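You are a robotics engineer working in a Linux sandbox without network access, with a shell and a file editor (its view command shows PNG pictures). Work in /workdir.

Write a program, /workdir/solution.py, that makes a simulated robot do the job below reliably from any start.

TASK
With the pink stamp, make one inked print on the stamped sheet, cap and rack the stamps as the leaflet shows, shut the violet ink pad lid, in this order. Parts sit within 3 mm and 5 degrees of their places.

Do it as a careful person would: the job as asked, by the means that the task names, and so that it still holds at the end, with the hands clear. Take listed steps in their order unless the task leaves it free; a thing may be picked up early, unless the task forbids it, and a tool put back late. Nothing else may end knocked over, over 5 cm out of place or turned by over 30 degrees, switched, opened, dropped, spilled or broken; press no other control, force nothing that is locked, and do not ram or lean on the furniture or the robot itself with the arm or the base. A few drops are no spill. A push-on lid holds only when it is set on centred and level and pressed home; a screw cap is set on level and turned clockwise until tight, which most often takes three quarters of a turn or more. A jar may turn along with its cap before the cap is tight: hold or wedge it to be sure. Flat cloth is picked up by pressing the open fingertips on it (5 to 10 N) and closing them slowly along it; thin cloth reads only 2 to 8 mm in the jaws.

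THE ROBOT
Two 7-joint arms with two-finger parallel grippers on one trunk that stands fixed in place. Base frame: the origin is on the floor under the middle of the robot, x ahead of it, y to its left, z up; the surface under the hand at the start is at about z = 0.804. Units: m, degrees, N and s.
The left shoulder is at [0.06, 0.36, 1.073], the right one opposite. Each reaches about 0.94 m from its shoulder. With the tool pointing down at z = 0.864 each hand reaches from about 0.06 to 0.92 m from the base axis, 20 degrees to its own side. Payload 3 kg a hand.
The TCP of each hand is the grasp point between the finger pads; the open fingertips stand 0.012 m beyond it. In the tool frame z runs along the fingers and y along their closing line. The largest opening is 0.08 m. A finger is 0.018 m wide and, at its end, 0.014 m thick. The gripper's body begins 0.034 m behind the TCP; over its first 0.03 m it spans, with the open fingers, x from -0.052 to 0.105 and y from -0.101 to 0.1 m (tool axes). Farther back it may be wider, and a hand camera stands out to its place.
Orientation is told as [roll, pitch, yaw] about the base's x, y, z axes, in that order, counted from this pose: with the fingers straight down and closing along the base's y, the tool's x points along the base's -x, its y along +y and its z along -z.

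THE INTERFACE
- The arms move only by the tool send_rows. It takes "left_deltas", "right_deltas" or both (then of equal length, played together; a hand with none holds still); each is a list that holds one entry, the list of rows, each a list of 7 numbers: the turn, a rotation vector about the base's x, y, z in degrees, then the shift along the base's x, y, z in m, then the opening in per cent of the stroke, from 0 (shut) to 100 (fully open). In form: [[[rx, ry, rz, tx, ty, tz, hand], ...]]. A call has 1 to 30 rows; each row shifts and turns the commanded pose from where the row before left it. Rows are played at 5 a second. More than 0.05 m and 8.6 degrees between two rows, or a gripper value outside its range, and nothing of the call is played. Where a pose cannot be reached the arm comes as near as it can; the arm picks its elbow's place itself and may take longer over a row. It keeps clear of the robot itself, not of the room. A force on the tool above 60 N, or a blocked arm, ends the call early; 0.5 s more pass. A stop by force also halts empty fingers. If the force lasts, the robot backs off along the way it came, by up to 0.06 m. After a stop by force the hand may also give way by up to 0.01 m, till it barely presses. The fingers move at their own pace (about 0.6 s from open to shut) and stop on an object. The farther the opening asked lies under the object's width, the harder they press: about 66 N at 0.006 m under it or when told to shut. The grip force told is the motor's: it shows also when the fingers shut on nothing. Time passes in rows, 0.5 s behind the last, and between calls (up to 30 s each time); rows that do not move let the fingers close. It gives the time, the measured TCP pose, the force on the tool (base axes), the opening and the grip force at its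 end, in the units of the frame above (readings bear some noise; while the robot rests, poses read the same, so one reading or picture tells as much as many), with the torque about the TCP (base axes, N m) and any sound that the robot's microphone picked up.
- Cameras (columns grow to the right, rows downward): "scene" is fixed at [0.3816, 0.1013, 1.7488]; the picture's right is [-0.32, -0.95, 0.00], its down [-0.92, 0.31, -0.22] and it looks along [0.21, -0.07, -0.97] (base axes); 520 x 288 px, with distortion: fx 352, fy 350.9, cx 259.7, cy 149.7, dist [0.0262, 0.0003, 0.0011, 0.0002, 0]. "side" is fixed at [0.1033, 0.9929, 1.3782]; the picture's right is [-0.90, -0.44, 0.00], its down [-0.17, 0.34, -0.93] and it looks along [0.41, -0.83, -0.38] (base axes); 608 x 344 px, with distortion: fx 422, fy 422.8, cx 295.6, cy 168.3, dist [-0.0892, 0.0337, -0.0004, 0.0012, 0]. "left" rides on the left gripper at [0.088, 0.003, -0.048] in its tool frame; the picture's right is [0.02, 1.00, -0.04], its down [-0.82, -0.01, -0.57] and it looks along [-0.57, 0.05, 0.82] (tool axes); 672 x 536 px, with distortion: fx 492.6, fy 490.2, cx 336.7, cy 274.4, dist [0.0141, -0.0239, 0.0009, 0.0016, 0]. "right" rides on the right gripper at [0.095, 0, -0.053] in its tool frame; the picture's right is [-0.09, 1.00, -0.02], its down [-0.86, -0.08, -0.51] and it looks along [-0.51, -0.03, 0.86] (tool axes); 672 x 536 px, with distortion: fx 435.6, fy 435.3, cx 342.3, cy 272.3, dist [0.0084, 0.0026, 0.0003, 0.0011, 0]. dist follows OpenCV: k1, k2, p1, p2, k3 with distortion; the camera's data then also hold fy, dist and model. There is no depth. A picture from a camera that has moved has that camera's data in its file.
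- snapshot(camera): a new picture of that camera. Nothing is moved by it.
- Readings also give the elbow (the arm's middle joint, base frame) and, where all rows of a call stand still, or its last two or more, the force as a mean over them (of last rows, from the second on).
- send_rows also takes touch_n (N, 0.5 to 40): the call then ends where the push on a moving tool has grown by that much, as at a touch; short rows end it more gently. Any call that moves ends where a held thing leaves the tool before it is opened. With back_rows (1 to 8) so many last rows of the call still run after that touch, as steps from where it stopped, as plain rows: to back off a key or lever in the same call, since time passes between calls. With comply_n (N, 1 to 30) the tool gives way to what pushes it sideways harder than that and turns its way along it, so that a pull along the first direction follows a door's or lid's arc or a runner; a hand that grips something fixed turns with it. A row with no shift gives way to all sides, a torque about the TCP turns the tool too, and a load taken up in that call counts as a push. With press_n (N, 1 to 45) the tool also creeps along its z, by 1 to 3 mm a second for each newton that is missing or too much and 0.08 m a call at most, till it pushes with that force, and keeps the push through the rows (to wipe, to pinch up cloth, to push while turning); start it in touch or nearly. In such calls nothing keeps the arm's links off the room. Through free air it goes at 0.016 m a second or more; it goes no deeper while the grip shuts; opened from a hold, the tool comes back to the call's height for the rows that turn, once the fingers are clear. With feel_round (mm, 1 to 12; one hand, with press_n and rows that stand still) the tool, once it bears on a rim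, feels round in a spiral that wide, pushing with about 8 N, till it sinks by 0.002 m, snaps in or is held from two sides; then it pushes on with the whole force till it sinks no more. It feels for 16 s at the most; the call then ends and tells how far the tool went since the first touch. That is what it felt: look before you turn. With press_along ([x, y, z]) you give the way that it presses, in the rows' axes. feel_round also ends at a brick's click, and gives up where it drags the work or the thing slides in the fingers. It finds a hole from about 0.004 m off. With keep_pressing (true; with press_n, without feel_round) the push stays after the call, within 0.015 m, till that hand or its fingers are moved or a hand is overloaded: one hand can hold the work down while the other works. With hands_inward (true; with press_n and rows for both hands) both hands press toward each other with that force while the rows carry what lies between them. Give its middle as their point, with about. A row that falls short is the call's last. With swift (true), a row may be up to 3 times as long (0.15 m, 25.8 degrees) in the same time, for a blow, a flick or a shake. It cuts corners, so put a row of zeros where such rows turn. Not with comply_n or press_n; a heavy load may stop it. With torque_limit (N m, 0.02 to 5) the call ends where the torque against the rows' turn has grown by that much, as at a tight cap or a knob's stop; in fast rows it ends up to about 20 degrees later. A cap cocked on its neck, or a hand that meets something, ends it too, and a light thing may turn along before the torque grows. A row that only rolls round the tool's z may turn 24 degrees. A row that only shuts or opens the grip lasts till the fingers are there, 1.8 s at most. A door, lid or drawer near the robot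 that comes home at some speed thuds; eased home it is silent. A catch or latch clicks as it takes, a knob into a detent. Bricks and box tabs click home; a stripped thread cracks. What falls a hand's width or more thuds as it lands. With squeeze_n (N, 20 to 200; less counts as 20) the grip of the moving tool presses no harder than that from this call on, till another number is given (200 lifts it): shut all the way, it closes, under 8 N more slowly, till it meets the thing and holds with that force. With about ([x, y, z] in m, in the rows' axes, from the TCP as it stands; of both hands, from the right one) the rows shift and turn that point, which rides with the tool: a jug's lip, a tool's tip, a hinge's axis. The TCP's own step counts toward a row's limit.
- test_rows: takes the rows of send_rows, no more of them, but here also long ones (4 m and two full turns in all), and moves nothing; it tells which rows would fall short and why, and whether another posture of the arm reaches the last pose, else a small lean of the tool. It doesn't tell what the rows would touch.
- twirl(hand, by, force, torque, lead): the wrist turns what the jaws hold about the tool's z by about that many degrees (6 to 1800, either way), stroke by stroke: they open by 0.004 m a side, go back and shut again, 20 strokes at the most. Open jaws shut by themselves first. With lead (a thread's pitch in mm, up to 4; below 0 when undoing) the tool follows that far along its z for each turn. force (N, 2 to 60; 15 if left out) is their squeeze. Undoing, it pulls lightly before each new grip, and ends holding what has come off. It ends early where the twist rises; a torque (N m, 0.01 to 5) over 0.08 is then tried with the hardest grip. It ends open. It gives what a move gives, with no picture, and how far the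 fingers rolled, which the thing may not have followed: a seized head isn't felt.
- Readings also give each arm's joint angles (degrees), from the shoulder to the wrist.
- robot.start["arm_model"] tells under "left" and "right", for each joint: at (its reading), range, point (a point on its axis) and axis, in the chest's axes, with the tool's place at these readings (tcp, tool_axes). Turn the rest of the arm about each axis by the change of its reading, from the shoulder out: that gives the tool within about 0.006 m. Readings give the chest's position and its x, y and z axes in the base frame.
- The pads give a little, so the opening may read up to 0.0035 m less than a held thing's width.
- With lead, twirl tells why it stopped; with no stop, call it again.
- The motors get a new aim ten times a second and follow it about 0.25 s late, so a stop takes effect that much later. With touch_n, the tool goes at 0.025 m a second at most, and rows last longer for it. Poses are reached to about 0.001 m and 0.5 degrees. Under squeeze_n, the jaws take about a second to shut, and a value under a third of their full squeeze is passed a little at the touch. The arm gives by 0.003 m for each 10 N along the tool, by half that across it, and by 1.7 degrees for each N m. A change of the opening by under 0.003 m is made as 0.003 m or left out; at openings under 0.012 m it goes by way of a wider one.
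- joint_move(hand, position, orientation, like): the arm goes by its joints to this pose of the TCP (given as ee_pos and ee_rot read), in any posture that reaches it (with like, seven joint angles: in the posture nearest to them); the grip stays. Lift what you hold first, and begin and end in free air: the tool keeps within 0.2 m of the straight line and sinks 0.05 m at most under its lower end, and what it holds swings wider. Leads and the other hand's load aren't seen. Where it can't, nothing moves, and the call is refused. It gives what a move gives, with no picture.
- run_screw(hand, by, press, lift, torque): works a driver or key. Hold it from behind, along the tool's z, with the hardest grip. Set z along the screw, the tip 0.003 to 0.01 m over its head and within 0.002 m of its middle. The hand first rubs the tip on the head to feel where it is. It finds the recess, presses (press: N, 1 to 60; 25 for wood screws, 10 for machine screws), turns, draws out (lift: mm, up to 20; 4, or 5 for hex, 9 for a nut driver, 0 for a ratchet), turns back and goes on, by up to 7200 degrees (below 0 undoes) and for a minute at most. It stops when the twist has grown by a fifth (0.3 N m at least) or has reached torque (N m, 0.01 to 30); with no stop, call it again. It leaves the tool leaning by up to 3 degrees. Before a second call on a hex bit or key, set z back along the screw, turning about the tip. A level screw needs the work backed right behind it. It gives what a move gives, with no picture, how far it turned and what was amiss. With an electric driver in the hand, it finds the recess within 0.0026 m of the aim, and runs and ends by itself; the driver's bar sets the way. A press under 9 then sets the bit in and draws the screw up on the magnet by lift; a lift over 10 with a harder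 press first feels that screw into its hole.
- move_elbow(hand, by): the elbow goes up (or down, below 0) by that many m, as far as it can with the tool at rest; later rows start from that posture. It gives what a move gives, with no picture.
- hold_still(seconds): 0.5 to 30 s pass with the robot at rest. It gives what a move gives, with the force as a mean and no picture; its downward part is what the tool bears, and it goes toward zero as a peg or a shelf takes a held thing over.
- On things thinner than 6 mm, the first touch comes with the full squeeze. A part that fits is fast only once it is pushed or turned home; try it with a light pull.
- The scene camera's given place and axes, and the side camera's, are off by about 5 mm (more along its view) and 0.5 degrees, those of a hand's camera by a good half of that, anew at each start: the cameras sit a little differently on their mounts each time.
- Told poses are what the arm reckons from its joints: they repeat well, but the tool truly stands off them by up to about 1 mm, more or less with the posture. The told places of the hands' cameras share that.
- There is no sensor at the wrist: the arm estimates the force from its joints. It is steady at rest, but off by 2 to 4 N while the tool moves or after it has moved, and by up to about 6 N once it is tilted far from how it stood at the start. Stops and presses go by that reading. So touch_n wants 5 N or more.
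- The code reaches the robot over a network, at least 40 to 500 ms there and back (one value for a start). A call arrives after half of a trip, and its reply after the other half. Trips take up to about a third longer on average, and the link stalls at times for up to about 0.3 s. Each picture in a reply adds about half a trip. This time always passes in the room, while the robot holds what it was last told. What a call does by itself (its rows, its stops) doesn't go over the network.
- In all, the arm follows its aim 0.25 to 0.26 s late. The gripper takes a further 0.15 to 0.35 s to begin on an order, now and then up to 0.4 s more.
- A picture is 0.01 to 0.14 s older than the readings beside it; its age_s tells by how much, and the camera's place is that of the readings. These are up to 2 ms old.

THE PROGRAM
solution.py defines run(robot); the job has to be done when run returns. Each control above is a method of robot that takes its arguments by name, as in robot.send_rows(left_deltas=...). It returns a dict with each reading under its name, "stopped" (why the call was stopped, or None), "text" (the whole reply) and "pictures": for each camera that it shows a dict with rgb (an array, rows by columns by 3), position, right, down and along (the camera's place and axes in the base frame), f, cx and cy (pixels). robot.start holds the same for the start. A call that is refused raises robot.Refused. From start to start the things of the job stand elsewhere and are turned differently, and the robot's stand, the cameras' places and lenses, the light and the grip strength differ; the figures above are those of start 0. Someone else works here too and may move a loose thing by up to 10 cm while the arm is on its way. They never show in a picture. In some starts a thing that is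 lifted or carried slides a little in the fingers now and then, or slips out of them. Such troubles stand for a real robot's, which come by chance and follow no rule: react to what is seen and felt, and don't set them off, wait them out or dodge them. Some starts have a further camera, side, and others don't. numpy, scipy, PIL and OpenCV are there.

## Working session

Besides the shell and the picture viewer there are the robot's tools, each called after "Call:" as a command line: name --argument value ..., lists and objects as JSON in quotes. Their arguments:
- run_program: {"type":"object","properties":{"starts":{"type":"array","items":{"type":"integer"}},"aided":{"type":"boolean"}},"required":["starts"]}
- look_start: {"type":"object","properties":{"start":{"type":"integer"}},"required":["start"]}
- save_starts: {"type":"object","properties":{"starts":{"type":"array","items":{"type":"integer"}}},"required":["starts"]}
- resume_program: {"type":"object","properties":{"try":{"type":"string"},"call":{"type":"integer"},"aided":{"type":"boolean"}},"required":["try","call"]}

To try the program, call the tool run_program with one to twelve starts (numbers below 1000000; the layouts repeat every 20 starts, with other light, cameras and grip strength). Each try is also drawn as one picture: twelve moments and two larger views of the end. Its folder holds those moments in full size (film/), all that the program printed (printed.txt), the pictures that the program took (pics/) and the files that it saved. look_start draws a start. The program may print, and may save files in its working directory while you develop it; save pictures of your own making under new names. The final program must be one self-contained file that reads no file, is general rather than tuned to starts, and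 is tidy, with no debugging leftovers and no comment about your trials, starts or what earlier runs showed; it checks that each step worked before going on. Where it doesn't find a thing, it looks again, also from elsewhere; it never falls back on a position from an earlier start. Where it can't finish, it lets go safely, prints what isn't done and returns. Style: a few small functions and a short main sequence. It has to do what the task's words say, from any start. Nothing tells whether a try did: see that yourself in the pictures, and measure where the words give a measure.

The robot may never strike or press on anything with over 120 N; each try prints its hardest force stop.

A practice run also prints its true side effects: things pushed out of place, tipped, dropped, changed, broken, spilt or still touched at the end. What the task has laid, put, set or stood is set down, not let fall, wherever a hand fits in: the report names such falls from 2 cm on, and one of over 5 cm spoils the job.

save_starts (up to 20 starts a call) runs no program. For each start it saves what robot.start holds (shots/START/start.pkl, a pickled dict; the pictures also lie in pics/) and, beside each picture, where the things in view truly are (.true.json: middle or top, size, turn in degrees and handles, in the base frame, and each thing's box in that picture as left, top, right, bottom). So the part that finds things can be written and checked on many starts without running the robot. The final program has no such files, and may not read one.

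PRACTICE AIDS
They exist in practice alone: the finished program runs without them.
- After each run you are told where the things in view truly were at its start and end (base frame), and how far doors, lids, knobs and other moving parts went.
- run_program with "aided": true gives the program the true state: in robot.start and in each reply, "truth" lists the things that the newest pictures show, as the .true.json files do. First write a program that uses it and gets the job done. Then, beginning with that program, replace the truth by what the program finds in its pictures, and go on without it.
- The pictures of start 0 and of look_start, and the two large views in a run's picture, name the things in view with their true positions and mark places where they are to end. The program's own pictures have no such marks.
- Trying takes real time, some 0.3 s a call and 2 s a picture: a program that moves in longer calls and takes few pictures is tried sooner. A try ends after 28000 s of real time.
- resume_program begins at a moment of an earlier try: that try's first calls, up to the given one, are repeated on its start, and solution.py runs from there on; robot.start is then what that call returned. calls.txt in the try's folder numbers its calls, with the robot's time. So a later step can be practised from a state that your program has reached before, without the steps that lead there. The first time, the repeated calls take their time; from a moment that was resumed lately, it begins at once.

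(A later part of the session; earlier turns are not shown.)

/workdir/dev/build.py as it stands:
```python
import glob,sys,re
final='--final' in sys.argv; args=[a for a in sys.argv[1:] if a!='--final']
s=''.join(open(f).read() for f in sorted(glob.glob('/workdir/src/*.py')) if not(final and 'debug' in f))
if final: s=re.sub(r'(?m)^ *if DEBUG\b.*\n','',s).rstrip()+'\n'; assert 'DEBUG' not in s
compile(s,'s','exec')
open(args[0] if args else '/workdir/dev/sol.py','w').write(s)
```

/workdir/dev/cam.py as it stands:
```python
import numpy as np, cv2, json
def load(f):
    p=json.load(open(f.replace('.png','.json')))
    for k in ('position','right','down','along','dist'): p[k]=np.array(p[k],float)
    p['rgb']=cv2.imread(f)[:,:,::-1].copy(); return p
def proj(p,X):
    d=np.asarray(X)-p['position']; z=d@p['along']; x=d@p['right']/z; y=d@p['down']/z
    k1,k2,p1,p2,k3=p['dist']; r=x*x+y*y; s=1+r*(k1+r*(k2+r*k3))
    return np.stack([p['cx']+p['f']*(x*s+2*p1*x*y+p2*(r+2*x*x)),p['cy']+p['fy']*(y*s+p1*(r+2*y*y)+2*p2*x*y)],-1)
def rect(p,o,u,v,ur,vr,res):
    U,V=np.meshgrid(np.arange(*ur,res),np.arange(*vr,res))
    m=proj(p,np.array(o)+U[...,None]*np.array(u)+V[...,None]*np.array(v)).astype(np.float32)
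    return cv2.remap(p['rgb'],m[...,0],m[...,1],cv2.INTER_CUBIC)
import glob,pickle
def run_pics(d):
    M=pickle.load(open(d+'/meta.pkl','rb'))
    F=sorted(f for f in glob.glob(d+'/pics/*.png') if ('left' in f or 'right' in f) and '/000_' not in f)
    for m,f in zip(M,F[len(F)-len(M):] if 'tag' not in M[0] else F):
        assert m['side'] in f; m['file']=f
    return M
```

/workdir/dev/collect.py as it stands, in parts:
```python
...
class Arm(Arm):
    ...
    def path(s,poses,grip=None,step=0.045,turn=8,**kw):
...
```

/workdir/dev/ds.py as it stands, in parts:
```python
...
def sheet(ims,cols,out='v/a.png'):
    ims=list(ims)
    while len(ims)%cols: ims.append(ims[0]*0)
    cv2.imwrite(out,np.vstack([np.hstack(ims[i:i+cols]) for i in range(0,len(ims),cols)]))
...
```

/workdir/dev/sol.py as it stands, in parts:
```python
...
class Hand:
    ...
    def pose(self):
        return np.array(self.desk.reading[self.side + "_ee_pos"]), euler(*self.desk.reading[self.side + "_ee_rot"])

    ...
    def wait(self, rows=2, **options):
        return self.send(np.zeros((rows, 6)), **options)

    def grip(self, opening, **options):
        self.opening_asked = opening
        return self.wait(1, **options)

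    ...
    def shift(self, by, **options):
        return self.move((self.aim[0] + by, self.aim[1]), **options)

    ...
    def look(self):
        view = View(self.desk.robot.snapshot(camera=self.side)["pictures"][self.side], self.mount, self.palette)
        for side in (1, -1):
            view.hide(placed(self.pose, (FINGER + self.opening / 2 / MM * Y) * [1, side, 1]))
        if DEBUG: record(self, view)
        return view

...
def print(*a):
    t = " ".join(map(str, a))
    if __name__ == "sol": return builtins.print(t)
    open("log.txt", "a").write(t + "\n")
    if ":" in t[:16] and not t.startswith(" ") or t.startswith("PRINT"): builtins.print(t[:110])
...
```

```bash
cd /workdir && grep -n "pick\|cap_stamp\|rack_stamp" runs/038_start208/log.txt | head -30; awk '/pick .* cream/{f=1} f' runs/038_start208/log.txt | cut -c1-190 | grep -v "creep\|free" | head -190
```

```text
34:pick right pink stamp [0.6077 0.0176 0.8125] [ -0. -14.  17.]
68:pick left pink cap [0.5328 0.1065 0.8017] [  0.   0. -14.]
169:pick left teal stamp [0.5926 0.1471 0.8123] [  0.   0. -11.]
179:pick right teal cap [0.5344 0.0325 0.8024] [ 0.  0. 20.]
279:pick left cream stamp [0.6281 0.0942 0.8122] [  0.   0. -28.]
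289:pick right cream cap [0.5474 0.1841 0.8018] [ 0.  0. 24.]
462:cap_stamp: the cap does not click on
516:rack_stamp: the cream stamp does not stand in its hole
562:rack_stamp: cannot find the cream capped stamp
606:rack_stamp: cannot find the cream capped stamp
668:rack_stamp: cannot find the cream capped stamp
722:rack_stamp: cannot find the cream capped stamp
792:rack_stamp: cannot find the cream capped stamp
842:rack_stamp: cannot find the cream capped stamp
904:rack_stamp: cannot find the cream capped stamp
958:rack_stamp: cannot find the cream capped stamp
1012:rack_stamp: cannot find the cream capped stamp
1056:rack_stamp: cannot find the cream capped stamp
1100:rack_stamp: cannot find the cream capped stamp
1152:rack_stamp: cannot find the cream capped stamp
1196:rack_stamp: cannot find the cream capped stamp
1240:rack_stamp: cannot find the cream capped stamp
1241:not done: rack_stamp cream
1243:not done: rack_stamp pink
1244:not done: rack_stamp teal
1245:not done: rack_stamp cream
pick left cream stamp [0.6281 0.0942 0.8122] [  0.   0. -28.]
      look 52 left t 455.7
      near 52 [0.6287 0.0947 0.8116] s 0.81 
      look 53 left t 462.1
      load 53 [0.6288 0.095  0.8716] s 0.54 [  0.7   0.3 -16.5] [0.2 0.2] o16.2
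   short right [0.537 0.181 0.906] [ 0.     -0.0072 -0.0015]
      look 54 right t 472.8
   seed cream cap [0.98, 0.21, 0.19, 0.14, 0.14, 0.12]
   gape 0.04
pick right cream cap [0.5474 0.1841 0.8018] [ 0.  0. 24.]
   short right [0.547 0.184 0.854] [ 0.0001 -0.0073 -0.0013]
      look 55 right t 480.9
      near 55 [0.5474 0.1842 0.801 ] s 0.98 
      look 56 right t 487.3
      load 56 [0.5481 0.1847 0.8605] s 0.72 [ 0.8  0.3 -9. ] [-0.2  0.1] o25.0
      look 57 left t 500.7
      load 57 [0.5264 0.0038 0.9554] s 0.47 [  2.8  -0.  -17.2] [0.2 0.2] o16.0
      look 58 right t 500.7
      load 58 [ 0.5243 -0.0345  0.9546] s 0.65 [ 1.  -0.1 -9.2] [-0.2  0.1] o25.0
      load 57 [ 0.5259 -0.0372  0.9539] s 0.63 [ 1.6  1.6 -6.4] [-0.2  0.1] o25.0
      load 58 [0.5251 0.0055 0.9555] s 0.53 [  1.5  -0.2 -15.4] [0.2 0.2] o16.0
   gap [ -0.94 -19.8   -1.38]
      t 516.0 left [0.5226, -0.0008, 0.9536] 0.016 [0.0, -0.8, -3.4] ['stopped in row 9 (left hand): the force on the tool changed by as much as was asked; the c']
   pushed -0.8 [-2.0, 3.3, 1.3]
      look 59 left t 517.9
      load 59 [ 5.255e-01 -5.000e-04  9.538e-01] s 0.46 [  2.8   0.2 -17.1] [0.2 0.2] o16.0
      look 60 right t 517.9
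      load 60 [ 0.5253 -0.037   0.9541] s 0.65 [ 0.7  0.  -9.5] [-0.2  0.1] o25.0
      load 59 [ 0.5269 -0.0398  0.9533] s 0.51 [ 1.6  1.7 -6.7] [-0.2  0.1] o25.0
      load 60 [0.5243 0.0016 0.9541] s 0.52 [  1.7  -0.1 -15.1] [0.2 0.2] o16.0
   gap [  0.82 -18.24  -0.5 ]
      t 533.4 left [0.5242, -0.0043, 0.9532] 0.016 [-0.5, 0.0, -1.6] ['stopped in row 11 (left hand): the force on the tool changed by as much as was asked; the ']
   pushed -0.8 [-1.5, 3.0, 0.4]
      look 61 left t 535.4
      load 61 [ 0.5272 -0.0051  0.9531] s 0.47 [  3.8   0.3 -18. ] [0.2 0.2] o16.0
      look 62 right t 535.4
      load 62 [ 0.5266 -0.0412  0.954 ] s 0.65 [ 0.5  0.1 -9. ] [-0.2  0.1] o25.0
      load 61 [ 0.5287 -0.0444  0.9529] s 0.51 [ 1.6  2.2 -5.9] [-0.2  0.1] o25.0
      load 62 [ 0.5254 -0.0023  0.9533] s 0.52 [  2.    0.1 -15.2] [0.2 0.2] o16.0
   gap [  1.26 -18.42  -0.19]
      t 543.5 left [0.5243, -0.0076, 0.9532] 0.016 [-0.1, 0.0, -1.5] ['stopped in row 10 (left hand): the force on the tool changed by as much as was asked; the ']
   pushed -1.0 [-1.3, 1.9, 0.0]
      look 63 left t 545.4
      load 63 [ 0.5278 -0.0082  0.9534] s 0.47 [  3.5   0.1 -17.6] [0.2 0.2] o16.0
      look 64 right t 545.4
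      load 64 [ 0.5275 -0.0442  0.9534] s 0.63 [ 0.8 -0.2 -9.2] [-0.2  0.1] o25.0
      load 63 [ 0.5291 -0.0469  0.9526] s 0.48 [ 1.6  1.5 -6.5] [-0.2  0.1] o25.0
      load 64 [ 0.5259 -0.0058  0.9536] s 0.53 [  1.6  -0.1 -15.2] [0.2 0.2] o16.0
   gap [  1.57 -17.91  -0.74]
      t 560.4 left [0.5266, -0.011, 0.9522] 0.016 [-0.5, -0.6, -1.0] ['stopped in row 9 (left hand): the force on the tool changed by as much as was asked; the c']
   pushed -0.1 [-1.8, 2.5, 0.9]
      look 65 left t 562.3
      load 65 [ 0.5277 -0.0095  0.9525] s 0.46 [  2.    0.3 -16.5] [0.2 0.2] o16.0
      look 66 right t 562.3
      load 66 [ 0.5287 -0.0472  0.9532] s 0.64 [ 0.9 -0.1 -8.9] [-0.2  0.1] o25.0
      load 65 [ 0.53   -0.0501  0.9522] s 0.56 [ 1.9  1.3 -6. ] [-0.2  0.1] o25.0
      load 66 [ 0.528  -0.0081  0.9527] s 0.51 [  2.2   0.1 -15.2] [0.2 0.2] o16.0
   gap [  0.64 -19.1   -0.3 ]
      t 577.5 left [0.5258, -0.0132, 0.9523] 0.016 [0.1, 1.2, -1.9] ['stopped in row 9 (left hand): the force on the tool changed by as much as was asked; the c']
   pushed -2.1 [-1.8, 2.0, 0.9]
      look 67 left t 579.4
      load 67 [ 0.5292 -0.0148  0.9521] s 0.46 [  3.6   0.4 -17.6] [0.2 0.2] o16.0
      look 68 right t 579.4
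      load 68 [ 0.5293 -0.0502  0.9528] s 0.65 [ 0.7  0.1 -9. ] [-0.2  0.1] o25.0
      load 67 [ 0.5309 -0.0526  0.9515] s 0.47 [ 2.   1.8 -6.6] [-0.2  0.1] o25.0
      load 68 [ 0.5274 -0.0124  0.9526] s 0.51 [  1.9  -0.2 -15.1] [0.2 0.2] o16.0
   gap [  1.81 -17.08  -0.5 ]
      t 594.6 left [0.527, -0.0167, 0.9518] 0.016 [-0.2, -0.8, -2.0] ['stopped in row 11 (left hand): the force on the tool changed by as much as was asked; the ']
   pushed -1.4 [-2.3, 3.1, 0.0]
      look 69 left t 596.6
      load 69 [ 0.5297 -0.0172  0.9518] s 0.46 [  2.3   0.2 -16.7] [0.2 0.2] o16.0
      look 70 right t 596.6
      load 70 [ 0.5303 -0.0541  0.9523] s 0.65 [ 0.8 -0.1 -8.9] [-0.2  0.1] o25.0
      load 69 [ 0.532  -0.0567  0.9514] s 0.50 [ 1.7  1.6 -6.4] [-0.2  0.1] o25.0
      load 70 [ 0.5291 -0.0156  0.9521] s 0.53 [  1.7  -0.1 -15.1] [0.2 0.2] o16.0
   gap [  1.22 -18.26  -0.34]
      t 609.4 left [0.5289, -0.0204, 0.9518] 0.016 [-0.7, -0.3, -1.3] ['stopped in row 9 (left hand): the force on the tool changed by as much as was asked; the c']
   pushed -1.5 [-2.1, 1.0, 0.1]
      look 71 left t 611.3
      load 71 [ 0.5323 -0.0213  0.9511] s 0.47 [  3.7   0.5 -17.9] [0.2 0.2] o16.0
      look 72 right t 611.3
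      load 72 [ 0.5311 -0.0571  0.9518] s 0.65 [ 0.8  0.2 -8.9] [-0.2  0.1] o25.0
      load 71 [ 0.533  -0.0596  0.9508] s 0.51 [ 1.8  2.2 -6.5] [-0.2  0.1] o25.0
      load 72 [ 0.5304 -0.0194  0.9518] s 0.49 [  1.7  -0.2 -16. ] [0.2 0.2] o16.0
   gap [  0.62 -17.25  -0.18]
      t 624.2 left [0.5299, -0.0234, 0.9516] 0.016 [-0.3, -0.9, -2.4] ['stopped in row 11 (left hand): the force on the tool changed by as much as was asked; the ']
   pushed -0.2 [-1.5, 1.8, -0.4]
cap_stamp: the cap does not click on
      look 73 left t 654.5
      load 73 [0.5246 0.0054 0.9551] s 0.47 [  3.4   0.2 -17.1] [0.2 0.2] o16.0
      look 74 right t 654.5
      load 74 [ 0.524  -0.0339  0.9548] s 0.63 [ 0.8 -0.2 -9.1] [-0.2  0.1] o25.0
      load 73 [ 0.5255 -0.0359  0.9541] s 0.57 [ 1.6  1.4 -7.1] [-0.2  0.1] o25.0
      load 74 [0.5229 0.0068 0.956 ] s 0.52 [  1.7  -0.7 -15.7] [0.2 0.2] o16.0
   gap [  1.12 -20.32  -1.11]
      t 666.7 left [0.5229, -0.0062, 0.9538] 0.016 [-0.9, 1.0, -1.6] ['stopped in row 18 (left hand): the force on the tool changed by as much as was asked; the ']
   pushed 5.1 [-2.1, 0.4, 0.1]
     push [-0.3  2.  -2.7] [ 0.5226 -0.0072  0.9536] [ 0.5249 -0.0472  0.9553] 0.025
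     push [-1.3  4.1 -2.7] [ 0.5236 -0.0084  0.9537] [ 0.5255 -0.048   0.9553] 0.025
     push [ 0.   5.6 -3. ] [ 0.5237 -0.0094  0.9537] [ 0.5257 -0.0488  0.9556] 0.025
     push [ 0.2  7.6 -3.3] [ 0.5235 -0.0102  0.9537] [ 0.5259 -0.0498  0.9553] 0.025
      t 675.9 left [0.5239, -0.0119, 0.9537] 0.016 [0.6, 8.8, -4.0] ['heard: snap']
     push [ 0.6  8.8 -4. ] [ 0.5239 -0.0119  0.9537] [ 0.5262 -0.0504  0.9552] 0.025
     ease [ 1.4  5.4 -4.6]
   posture right [-124.3, -22.0, 125.1, 128.4, 27.7, 41.9, -18.6] 696.6
   -> [-12.8, 12.8, 13.8, 129.6, -4.9, 38.2, 4.7] 700.8
      look 75 left t 703.3
      load 75 [0.7189 0.0554 0.8744] s 0.57 [  2.6   0.2 -18.6] [0.2 0.2] o16.0
      stand 75 [0.7008 0.1012 0.8176] s 0.65 
      look 76 left t 705.4
      load 76 [0.718  0.0557 0.8454] s 0.56 [  1.2   0.2 -17.5] [0.2 0.2] o16.0
      stand 76 [0.7004 0.1014 0.8187] s 0.57 
      look 77 left t 707.5
      load 77 [0.7193 0.0558 0.8434] s 0.57 [  1.    0.1 -17.7] [0.2 0.2] o16.0
      stand 77 [0.7005 0.1014 0.8187] s 0.55 
      t 722.8 left [0.7183, 0.056, 0.845] 0.016 [-0.8, 0.2, 1.9] ['stopped in row 16 (left hand): the force on the tool changed by as much as was asked; the ']
   lowered [-0.78  0.04 -8.52]
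      look 78 left t 729.3
      stand 78 [0.7007 0.1015 0.8182] s 0.62 
      racked [-2.4 -0.5 -0.8] 2.4 78 [0.7179 0.0556 0.8262] s 0.18 
rack_stamp: the cream stamp does not stand in its hole
      look 79 left t 736.9
      stand 79 [0.7006 0.1013 0.8184] s 0.62 
      racked [-2.9  0.   0.5] 3.3 79 [0.7173 0.0559 0.8277] s 0.19 
      look 80 left t 740.4
   seed cream capped stamp [0.2, 0.18, 0.16, 0.13, 0.12, 0.12]
      tumbled 80 [0.6466 0.0635 0.8111] s 0.38 
   seed cream capped stamp [0.38, 0.3, 0.28, 0.19, 0.0, 0.0]
      look 81 right t 752.1
   seed cream capped stamp [0.14, 0.11, 0.1, 0.08, 0.08, 0.04]
      tumbled 81 [ 0.6998 -0.0766  0.8114] s 0.36 
   seed cream capped stamp [0.36, 0.36, 0.19, 0.17, 0.0, 0.0]
      t 761.8 left [0.5244, 0.1803, 1.0665] 0.0798 [0.7, 3.1, 1.1] ['heard: thud, thud, thud']
      look 82 left t 761.8
   seed cream capped stamp [0.17, 0.1, 0.09, 0.09, 0.08, 0.07]
      tumbled 82 [ 0.6212 -0.0071  0.807 ] s 0.16 
   seed cream capped stamp [0.16, 0.14, 0.14, 0.11, 0.0, 0.0]
      t 768.3 left [0.4374, 0.3497, 0.905] 0.0798 [0.2, 1.3, 0.4] ['heard: thud']
      look 83 right t 771.0
   seed cream capped stamp [0.28, 0.27, 0.14, 0.1, 0.1, 0.08]
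      tumbled 83 [ 0.7158 -0.0809  0.8156] s 0.36 
   seed cream capped stamp [0.36, 0.2, 0.12, 0.0, 0.0, 0.0]
      look 84 left t 780.6
   seed cream capped stamp [0.21, 0.18, 0.17, 0.11, 0.08, 0.08]
      tumbled 84 [ 0.2585 -0.0721  0.8112] s 0.25 
   seed cream capped stamp [0.25, 0.13, 0.12, 0.0, 0.0, 0.0]
      look 85 right t 790.8
   seed cream capped stamp [0.23, 0.19, 0.18, 0.16, 0.13, 0.07]
      tumbled 85 [0.2323 0.109  0.8159] s 0.32 
   seed cream capped stamp [0.32, 0.28, 0.27, 0.23, 0.2, 0.0]
      look 86 left t 800.4
   seed cream capped stamp [0.18, 0.14, 0.13, 0.12, 0.09, 0.07]
      tumbled 86 [0.3828 0.3601 0.8112] s 0.18 
   seed cream capped stamp [0.18, 0.16, 0.14, 0.12, 0.0, 0.0]
      look 87 right t 809.2
   seed cream capped stamp [0.13, 0.1, 0.06, 0.05, 0.05, 0.02]
      tumbled 87 [ 0.5062 -0.4859  0.8111] s 0.43 
   seed cream capped stamp [0.43, 0.39, 0.36, 0.32, 0.28, 0.19]
      look 88 left t 818.9
   seed cream capped stamp [0.26, 0.11]
      tumbled 88 [ 0.7163 -0.075   0.811 ] s 0.28 
   seed cream capped stamp [0.28, 0.0]
      look 89 right t 826.4
   seed cream capped stamp [0.25, 0.16, 0.13, 0.1, 0.08, 0.08]
      tumbled 89 [ 0.7032 -0.1367  0.8201] s 0.38 
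   seed cream capped stamp [0.38, 0.28, 0.25, 0.16, 0.13, 0.0]
rack_stamp: cannot find the cream capped stamp
      look 90 left t 841.5
      stand 90 [0.7004 0.1014 0.8181] s 0.67 
      racked [-2.3  0.2 -0.1] 2.4 90 [0.7178 0.0562 0.8268] s 0.22 
      look 91 left t 845.1
   seed cream capped stamp [0.2, 0.12, 0.11, 0.08]
      tumbled 91 [0.5856 0.0023 0.8108] s 0.17 
   seed cream capped stamp [0.17, 0.12, 0.0, 0.0]
      look 92 right t 853.2
   seed cream capped stamp [0.26, 0.14, 0.14, 0.13, 0.12, 0.1]
      tumbled 92 [0.7105 0.0061 0.8162] s 0.26 
   seed cream capped stamp [0.26, 0.25, 0.24, 0.2, 0.0, 0.0]
      look 93 left t 862.6
   seed cream capped stamp [0.22, 0.16, 0.16, 0.12, 0.1, 0.1]
      tumbled 93 [ 0.2477 -0.0291  0.8067] s 0.23 
   seed cream capped stamp [0.23, 0.2, 0.19, 0.0, 0.0, 0.0]
      look 94 right t 872.9
   seed cream capped stamp [0.22, 0.22, 0.18, 0.16, 0.12, 0.08]
      tumbled 94 [ 0.3783 -0.3232  0.8104] s 0.29 
   seed cream capped stamp [0.29, 0.28, 0.27, 0.24, 0.2, 0.0]
      look 95 left t 882.6
   seed cream capped stamp [0.17, 0.12, 0.11, 0.1, 0.1, 0.08]
      tumbled 95 [0.5333 0.5905 0.8069] s 0.27 
   seed cream capped stamp [0.27, 0.2, 0.2, 0.16, 0.0, 0.0]
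```

```bash
cd /workdir && python dev/rr.py 0.72 038_start208 77 78 79 80 82 90
```

```text
Traceback (most recent call last):
  File "/workdir/dev/rr.py", line 18, in <module>
    if not a.isdigit(): M=run_pics(glob.glob('/workdir/runs/'+a)[0]);continue
                          ~~~~~~~~^^^^^^^^^^^^^^^^^^^^^^^^^^^^^^^^^^
  File "/workdir/dev/cam.py", line 19, in run_pics
    assert m['side'] in f; m['file']=f
           ^^^^^^^^^^^^^^
AssertionError
```

View /workdir/v/a.png

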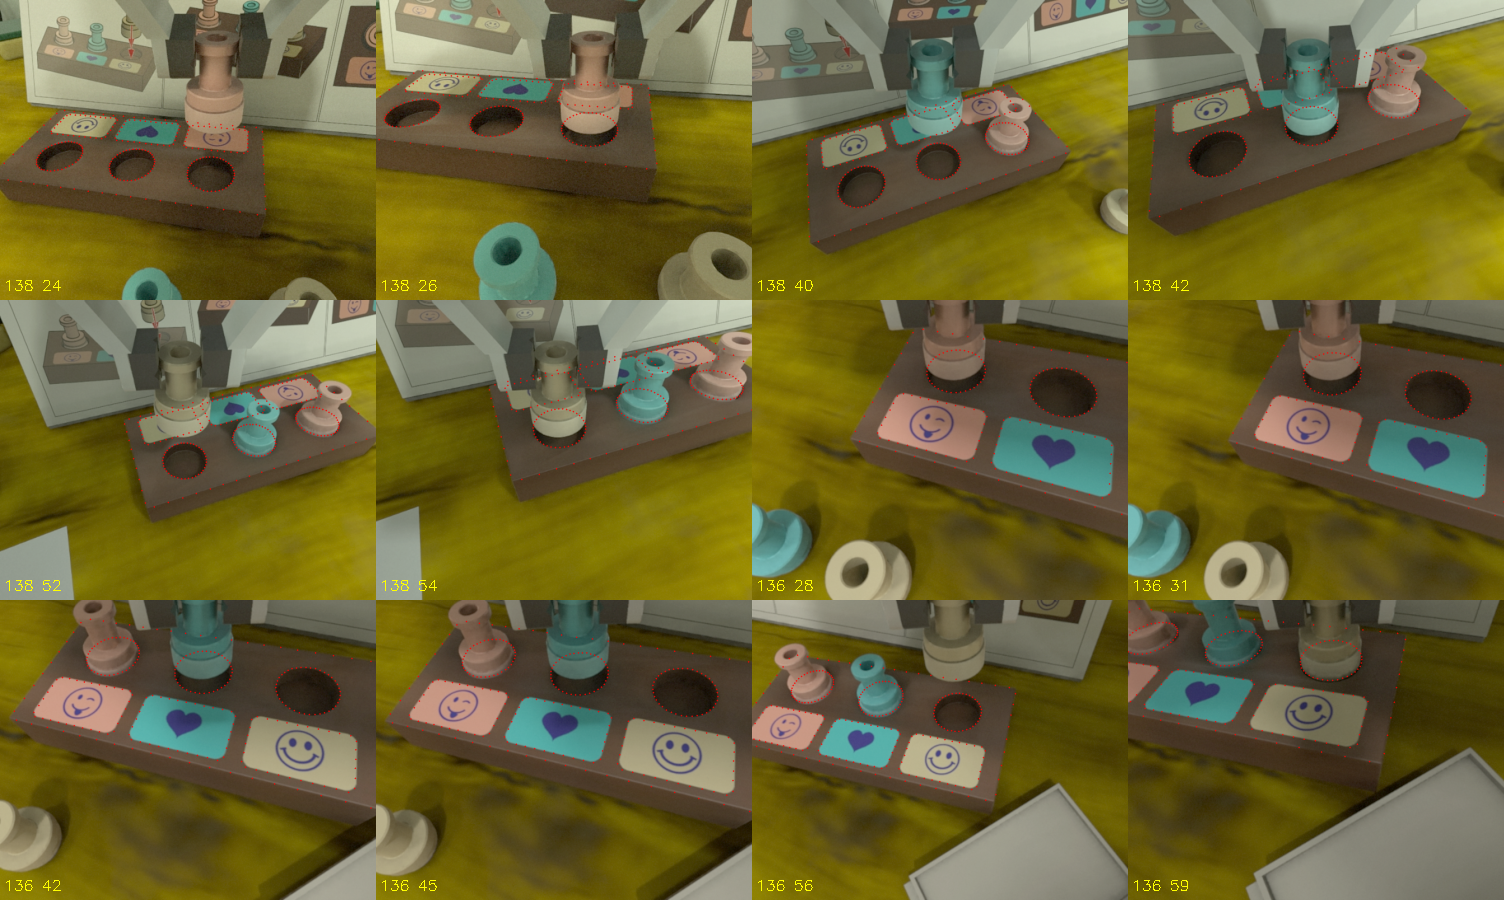

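```bash
cd /workdir && cat dev/cam.py | sed -n 10,22p; ls runs/038_start208/pics | grep png | sed -n '1,5p;76,84p'; ls runs/038_start208/pics | grep -c png; ls runs/038_start208/pics | tail -3
```

```text
def rect(p,o,u,v,ur,vr,res):
    U,V=np.meshgrid(np.arange(*ur,res),np.arange(*vr,res))
    m=proj(p,np.array(o)+U[...,None]*np.array(u)+V[...,None]*np.array(v)).astype(np.float32)
    return cv2.remap(p['rgb'],m[...,0],m[...,1],cv2.INTER_CUBIC)
import glob,pickle
def run_pics(d):
    M=pickle.load(open(d+'/meta.pkl','rb'))
    F=sorted(f for f in glob.glob(d+'/pics/*.png') if ('left' in f or 'right' in f) and '/000_' not in f)
    for m,f in zip(M,F[len(F)-len(M):] if 'tag' not in M[0] else F):
        assert m['side'] in f; m['file']=f
    return M
000_left.png
000_right.png
000_scene.png
000_side.png
006_right.png
286_left.png
302_left.png
306_left.png
310_left.png
314_left.png
319_right.png
325_right.png
329_right.png
333_left.png
247
991_left.png
994_right.json
994_right.png
```

```bash
cd /workdir && sed -i "s|and '/000_' not in f)|and '/000_' not in f);F.sort(key=lambda f:int(f.split('/')[-1].split('_')[0]))|" dev/cam.py && python - <<'E'
import pickle,glob
M=pickle.load(open('runs/038_start208/meta.pkl','rb'));print(len(M),len(glob.glob('runs/038_start208/pics/*.png')))
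E
python dev/rr.py 0.72 038_start208 77 78 79 80 82 90 && echo done
```

```text
243 247
done
```

View /workdir/v/a.png

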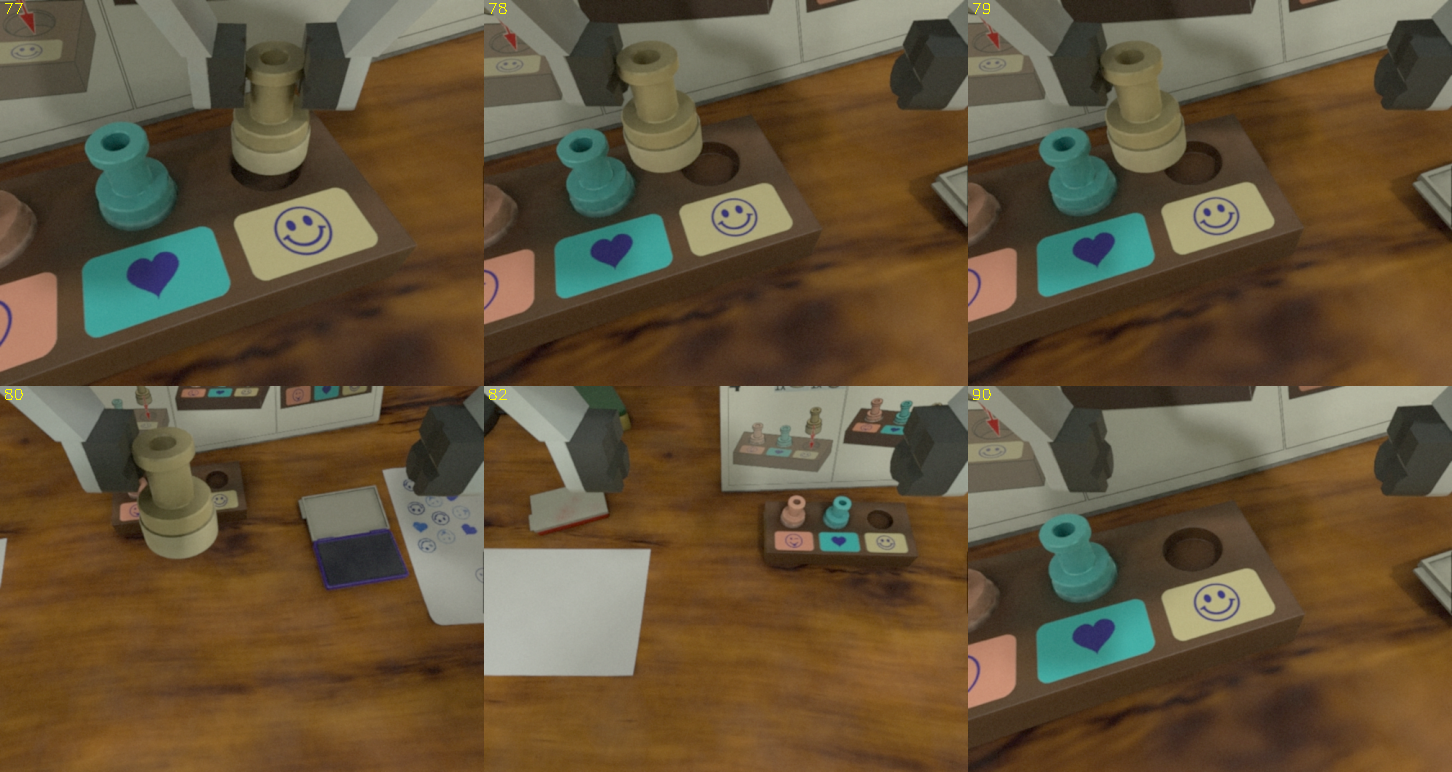

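```bash
cd /workdir && cat dev/resume.py; python - <<'E'
import sys;sys.path[:0]=['dev']
from rr import *
M=run_pics('runs/038_start208')
print([M[i]['file'] for i in (77,78,79,80)])
ims=[]
for i,(x,y) in ((77,(380,100)),(78,(200,100)),(80,(200,100)),(90,(160,90)),(90,(590,90)),(71,(380,100))):
    im=cv2.imread(M[i]['file'])[::-1,::-1];im=(255*(im/255.)**.5).astype(np.uint8)
    ims.append(cv2.resize(im[y-80:y+80,x-80:x+80],(480,480),interpolation=cv2.INTER_CUBIC))
sheet(ims,3)
E
grep -n "" runs/038_start208/calls.txt | sed -n '488,512p' | cut -c1-200; grep -h pushed runs/03[578]*/log.txt | awk '{print $2}' | sort -n | tr '\n' ' '
```

```text
"""usage: resume.py RUN LOOK codefile -> solution.py that restores the desk as at that look; prints the call number"""
import sys,os,glob,pickle;sys.path[:0]=['/workdir/dev']
from cam import run_pics
M=run_pics(glob.glob('/workdir/runs/'+sys.argv[1])[0]);i=int(sys.argv[2]);m=M[i]
st={k:m[k] for k in ('top','leaflet','stand','pad','labels')}
hs={x['side']:(x['mount'],x['palette']) for x in M}
os.system('python /workdir/dev/build.py')
code=''.join('    '+l for l in open(sys.argv[3]))
open('/workdir/solution.py','w').write(open('/workdir/dev/sol.py').read()+f'''

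def run(robot):
    robot.start = dict(robot.start, **robot.hold_still(seconds=0.5))
    robot.start["pictures"] = {{s: robot.snapshot(camera=s)["pictures"][s] for s in ("left", "right")}}
    robot.start.setdefault("arm_model", {{s: {{"point": [[0.06, y, 1.073]]}} for s, y in (("left", .36), ("right", -.36))}})
    desk = Desk(robot)
    st, hs = pickle.loads({pickle.dumps((st,hs))!r})
    desk.__dict__.update(st)
    for h in desk.hands:
        h.mount, h.palette = hs.get(h.side, (h.mount, None))
        h.opening_asked = min(0.08, h.opening)
    right, left = desk.hands
{code}
''')
print('call',[l for l in open(os.path.dirname(m['file'])+'/../calls.txt') if 'snapshot' in l][i])
['runs/038_start208/pics/474_left.png', 'runs/038_start208/pics/489_left.png', 'runs/038_start208/pics/496_left.png', 'runs/038_start208/pics/498_left.png']
488:488 853.2 s send_rows
489:489 853.5 s snapshot
490:490 859.4 s send_rows
491:491 862.6 s send_rows
492:492 862.8 s snapshot
493:493 869.5 s send_rows
494:494 872.9 s send_rows
495:495 873.2 s snapshot
496:496 880.0 s send_rows
497:497 882.6 s send_rows
498:498 882.9 s snapshot
499:499 888.9 s send_rows
500:500 891.7 s send_rows
501:501 892.0 s snapshot
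502:502 898.1 s send_rows
503:503 901.3 s send_rows
504:504 901.5 s snapshot
505:505 906.5 s send_rows
506:506 909.5 s send_rows
507:507 909.8 s snapshot
508:508 916.1 s send_rows
509:509 919.5 s send_rows
510:510 919.8 s snapshot
511:511 926.7 s send_rows
512:512 930.0 s send_rows
-2.1 -1.8 -1.8 -1.6 -1.6 -1.5 -1.5 -1.4 -1.3 -1.3 -1.2 -1.2 -1.1 -1.1 -1.1 -1.1 -1.0 -1.0 -1.0 -0.9 -0.9 -0.9 -0.9 -0.8 -0.8 -0.8 -0.8 -0.8 -0.7 -0.7 -0.7 -0.5 -0.4 -0.4 -0.4 -0.3 -0.3 -0.3 -0.3 -0.2 -0.2 -0.2 -0.2 -0.2 -0.2 -0.1 -0.1 -0.1 -0.0 0.2 0.2 0.3 0.3 0.5 0.9 1.2 1.4 1.6 3.4 3.8 4.2 4.2 4.7 4.7 4.7 4.7 4.8 4.8 4.9 4.9 4.9 4.9 4.9 5.0 5.0 5.0 5.0 5.0 5.0 5.1 5.1 5.2 5.2 5.2 5.2 5.3 5.3 5.3 5.3 5.3 5.4 5.4 5.5 5.5 5.5 5.5 5.5 5.5 5.5 5.6 5.6 5.6 5.7 5.7 5.7 5.8 5.9 6.0 6.0 6.1 6.2 6.3 6.5 6.5 6.5 6.5 6.6 6.6 6.8 6.8 6.8 6.8 6.8 6.9 6.9 7.4 7.6 # notes
```

View /workdir/v/a.png

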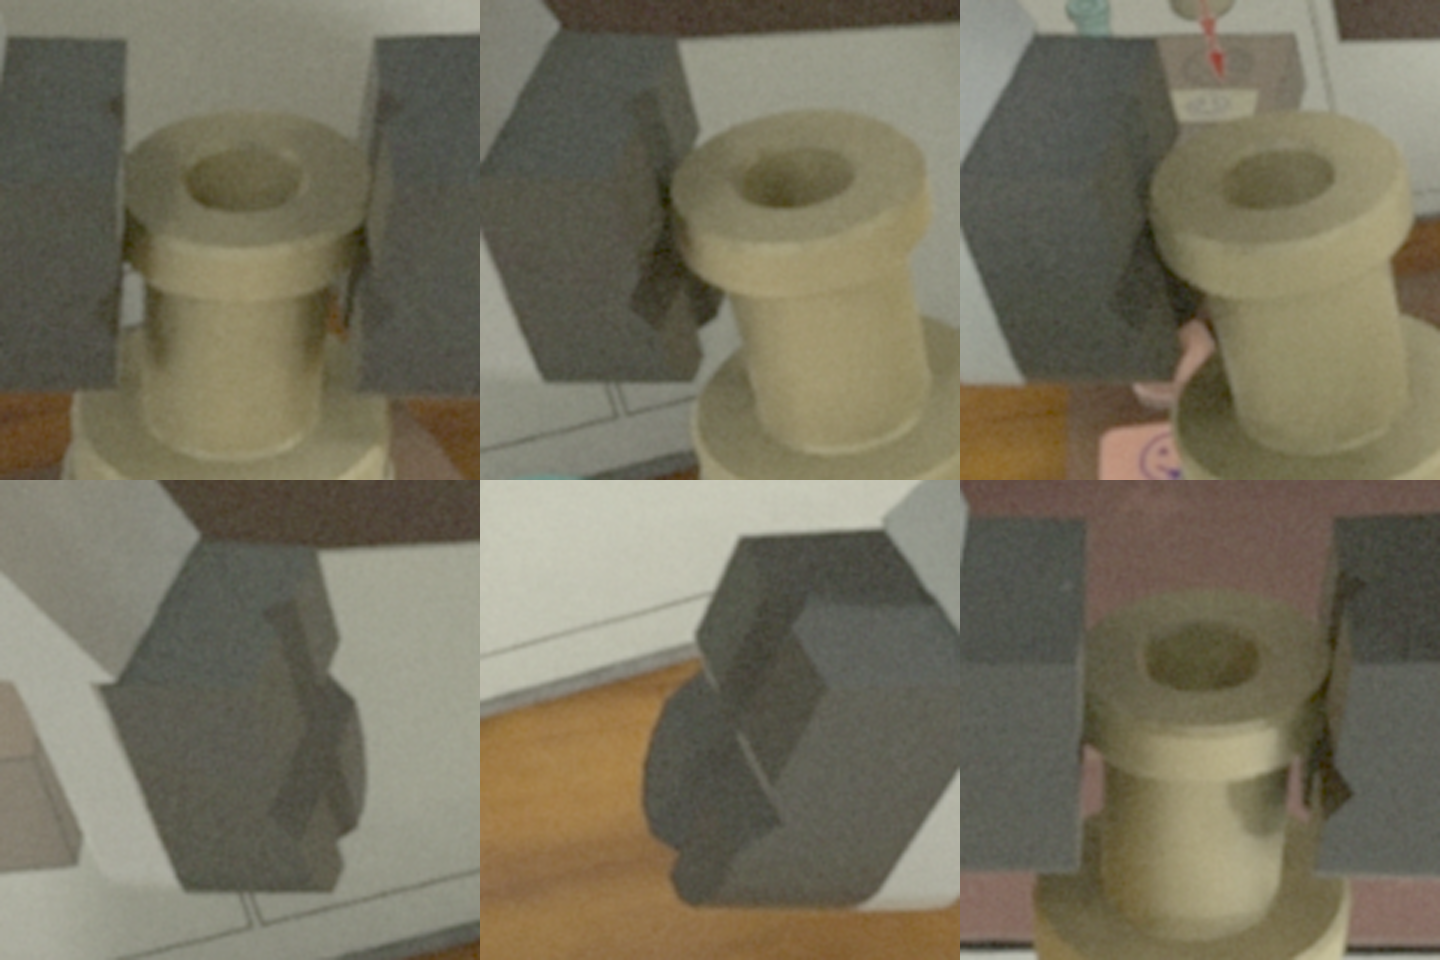

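```bash
cd /workdir && grep -n "" runs/038_start208/calls.txt | awk '$2>700 && $2<741' | cut -d: -f2-; cat > dev/t1.py <<'E'
left.opening_asked = 0.08
left.look()
E
python dev/resume.py 038_start208 78 dev/t1.py
```

```text
420 700.8 s joint_move
421 703.3 s send_rows
422 703.6 s snapshot
423 705.4 s send_rows
424 705.7 s snapshot
425 707.5 s send_rows
426 707.8 s snapshot
427 709.4 s send_rows
428 710.5 s send_rows
429 711.7 s send_rows
430 712.9 s send_rows
431 714.0 s send_rows
432 715.2 s send_rows
433 716.4 s send_rows
434 717.6 s send_rows
435 718.8 s send_rows
436 722.8 s send_rows
437 724.2 s send_rows
438 725.9 s send_rows
439 727.7 s send_rows
440 729.3 s send_rows
441 729.6 s snapshot
442 731.6 s send_rows
443 732.5 s send_rows
444 734.1 s send_rows
445 735.0 s send_rows
446 736.9 s send_rows
447 737.2 s snapshot
448 740.4 s send_rows
449 740.6 s snapshot
call 441 729.6 s snapshot
```

Call:
resume_program --try "038_start208" --call 441

```text
start 208: the program ran to its end; ended at 732 s after 4 calls; force stops 0; side effects: stamp cream is still touched; picture: runs/039_start208/film.png
truly, at the start (base frame, m): pink stamp middle [0.609, 0.017, 0.811], turned -56.0 degrees; stamped sheet middle [0.667, -0.268, 0.796], its own corners [[0.557, -0.175, 0.798], [0.579, -0.387, 0.795], [0.783, -0.362, 0.799], [0.755, -0.149, 0.795]], 100% lying open; wooden stamp stand middle [0.7, 0.101, 0.807], turned -81.0 degrees; teal stamp middle [0.594, 0.147, 0.811], turned 89.0 degrees; cream stamp middle [0.63, 0.094, 0.811], turned 107.0 degrees; pink stamp cap middle [0.535, 0.106, 0.8], turned -76.0 degrees; teal stamp cap middle [0.536, 0.032, 0.8], turned -81.0 degrees; cream stamp cap middle [0.549, 0.184, 0.8], turned -78.0 degrees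; violet ink pad lid middle [0.683, -0.094, 0.804], turned to 173.7 degrees (shut 0.0, open 178.0); violet ink pad middle [0.625, -0.107, 0.8], turned -78.0 degrees; blank white sheet middle [0.551, 0.396, 0.796], its own corners [[0.458, 0.484, 0.798], [0.5, 0.278, 0.799], [0.645, 0.307, 0.795], [0.603, 0.513, 0.795]], 100% lying open; red ink pad lid middle [0.681, 0.424, 0.807], turned to -0.0 degrees (shut 0.0, open 178.0); red ink pad middle [0.682, 0.424, 0.8], turned -59.0 degrees; sponge middle [0.856, 0.452, 0.812]; stamp stand leaflet middle [0.881, 0.066, 0.923], turned -77.0 degrees; yellow slip middle [0.493, 0.619, 0.796], its own corners [[0.435, 0.689, 0.798], [0.446, 0.542, 0.795], [0.551, 0.55, 0.799], [0.54, 0.697, 0.795]], 100% lying open
truly, at the end (base frame, m): pink stamp middle [0.705, 0.15, 0.829], turned -55.0 degrees; stamped sheet middle [0.667, -0.268, 0.796], its own corners [[0.557, -0.175, 0.798], [0.579, -0.387, 0.795], [0.783, -0.362, 0.799], [0.755, -0.149, 0.795]], 100% lying open; wooden stamp stand middle [0.7, 0.101, 0.807], turned -80.0 degrees; teal stamp middle [0.712, 0.103, 0.829], turned 90.0 degrees; cream stamp middle [0.707, 0.073, 0.864], turned 123.0 degrees; pink stamp cap middle [0.705, 0.15, 0.815], turned -10.0 degrees; teal stamp cap middle [0.712, 0.103, 0.815], turned -179.0 degrees; cream stamp cap middle [0.707, 0.073, 0.85], turned -179.0 degrees; violet ink pad lid middle [0.684, -0.094, 0.804], turned to 174.1 degrees (shut 0.0, open 178.0); stamp stand leaflet middle [0.881, 0.066, 0.923], turned -77.0 degrees; violet ink pad middle [0.625, -0.107, 0.8], turned -78.0 degrees; red ink pad lid middle [0.681, 0.424, 0.807], turned to -0.0 degrees (shut 0.0, open 178.0); red ink pad middle [0.682, 0.424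, 0.8], turned -59.0 degrees; blank white sheet middle [0.551, 0.396, 0.796], its own corners [[0.458, 0.484, 0.798], [0.5, 0.278, 0.799], [0.645, 0.307, 0.795], [0.603, 0.513, 0.795]], 100% lying open; sponge middle [0.856, 0.452, 0.812]; pink duster middle [1.061, 0.265, 0.741], its own corners [[1.051, 0.34, 0.761], [1.062, 0.213, 0.737], [1.057, 0.183, 0.725], [1.036, 0.332, 0.725]], 14% lying open
truly, parts that move: violet ink pad lid turns from 0 (shut) to 178 (open) degrees: 173.7 at the start, 173.7 to 174.1 on the way, 174.1 at the end; red ink pad lid turns from 0 (shut) to 178 (open) degrees: -0 at the start, -0 to -0 on the way, -0 at the end; desk lamp switch slides from 0 (shut) to 2 (open) mm: -0 at the start, -0 to -0 on the way, -0 at the end
```

```bash
cd /workdir && cat > dev/t1.py <<'E'
h=left
def see(t):
    h.look(); print("S:",t,h.pose[0].round(4),h.opening,h.force)
see("start")
for o in (0.022,0.028,0.036):
    h.grip(o); h.wait(2); see("open")
h.shift(0.012*Z,step=0.008,rest=2); see("up12")
h.shift(0.023*Z,step=0.008,rest=2); see("up35")
E
python dev/resume.py 038_start208 78 dev/t1.py
```

```text
call 441 729.6 s snapshot
```

Call:
resume_program --try "038_start208" --call 436

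```text
start 208: the program ran to its end; ended at 738 s after 17 calls; force stops 0; side effects: the hand isn't clear of stamp cream; picture: runs/040_start208/film.png
truly, at the start (base frame, m): pink stamp middle [0.609, 0.017, 0.811], turned -56.0 degrees; stamped sheet middle [0.667, -0.268, 0.796], its own corners [[0.557, -0.175, 0.798], [0.579, -0.387, 0.795], [0.783, -0.362, 0.799], [0.755, -0.149, 0.795]], 100% lying open; wooden stamp stand middle [0.7, 0.101, 0.807], turned -81.0 degrees; teal stamp middle [0.594, 0.147, 0.811], turned 89.0 degrees; cream stamp middle [0.63, 0.094, 0.811], turned 107.0 degrees; pink stamp cap middle [0.535, 0.106, 0.8], turned -76.0 degrees; teal stamp cap middle [0.536, 0.032, 0.8], turned -81.0 degrees; cream stamp cap middle [0.549, 0.184, 0.8], turned -78.0 degrees; violet ink pad lid middle [0.683, -0.094, 0.804], turned to 173.7 degrees (shut 0.0, open 178.0); violet ink pad middle [0.625, -0.107, 0.8], turned -78.0 degrees; blank white sheet middle [0.551, 0.396, 0.796], its own corners [[0.458, 0.484, 0.798], [0.5, 0.278, 0.799], [0.645, 0.307, 0.795], [0.603, 0.513, 0.795]], 100% lying open; red ink pad lid middle [0.681, 0.424, 0.807], turned to -0.0 degrees (shut 0.0, open 178.0); red ink pad middle [0.682, 0.424, 0.8], turned -59.0 degrees; sponge middle [0.856, 0.452, 0.812]; stamp stand leaflet middle [0.881, 0.066, 0.923], turned -77.0 degrees; yellow slip middle [0.493, 0.619, 0.796], its own corners [[0.435, 0.689, 0.798], [0.446, 0.542, 0.795], [0.551, 0.55, 0.799], [0.54, 0.697, 0.795]], 100% lying open
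truly, at the end (base frame, m): pink stamp middle [0.705, 0.15, 0.829], turned -55.0 degrees; stamped sheet middle [0.667, -0.268, 0.796], its own corners [[0.557, -0.175, 0.798], [0.579, -0.387, 0.795], [0.783, -0.362, 0.799], [0.755, -0.149, 0.795]], 100% lying open; wooden stamp stand middle [0.7, 0.101, 0.807], turned -80.0 degrees; teal stamp middle [0.712, 0.103, 0.829], turned 90.0 degrees; cream stamp middle [0.723, 0.067, 0.838], turned 126.0 degrees; pink stamp cap middle [0.705, 0.15, 0.815], turned -10.0 degrees; teal stamp cap middle [0.712, 0.103, 0.815], turned -179.0 degrees; cream stamp cap middle [0.723, 0.067, 0.824], turned -176.0 degrees; violet ink pad lid middle [0.684, -0.094, 0.804], turned to 174.1 degrees (shut 0.0, open 178.0); stamp stand leaflet middle [0.881, 0.066, 0.923], turned -77.0 degrees; violet ink pad middle [0.625, -0.107, 0.8], turned -78.0 degrees; red ink pad lid middle [0.681, 0.424, 0.807], turned to -0.0 degrees (shut 0.0, open 178.0); red ink pad middle [0.682, 0.424, 0.8], turned -59.0 degrees; blank white sheet middle [0.551, 0.396, 0.796], its own corners [[0.458, 0.484, 0.798], [0.5, 0.278, 0.799], [0.645, 0.307, 0.795], [0.603, 0.513, 0.795]], 100% lying open; sponge middle [0.856, 0.452, 0.812]; pink duster middle [1.061, 0.265, 0.741], its own corners [[1.051, 0.34, 0.761], [1.062, 0.213, 0.737], [1.057, 0.183, 0.725], [1.036, 0.332, 0.725]], 14% lying open
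truly, parts that move: violet ink pad lid turns from 0 (shut) to 178 (open) degrees: 173.7 at the start, 173.7 to 174.1 on the way, 174.1 at the end; red ink pad lid turns from 0 (shut) to 178 (open) degrees: -0 at the start, -0 to -0 on the way, -0 at the end; desk lamp switch slides from 0 (shut) to 2 (open) mm: -0 at the start, -0 to -0 on the way, -0 at the end
S: start [0.7182 0.0561 0.8453] 0.016 [-0.9  0.3  2. ]
S: open [0.7181 0.056  0.8455] 0.0221 [-1.   0.5  1.9]
S: open [0.7181 0.0561 0.8455] 0.0279 [-1.   0.4  1.5]
S: open [0.7181 0.056  0.8454] 0.0359 [-1.   0.3  1.5]
S: up12 [0.7184 0.0559 0.857 ] 0.0359 [0.9 0.3 0.1]
S: up35 [0.7185 0.0564 0.8802] 0.0359 [0.  0.9 0.7]
```

```bash
cd /workdir && python dev/rr.py 0.72 040_start208 0 1 2 3 4 5 && echo done
```

```text
done
```

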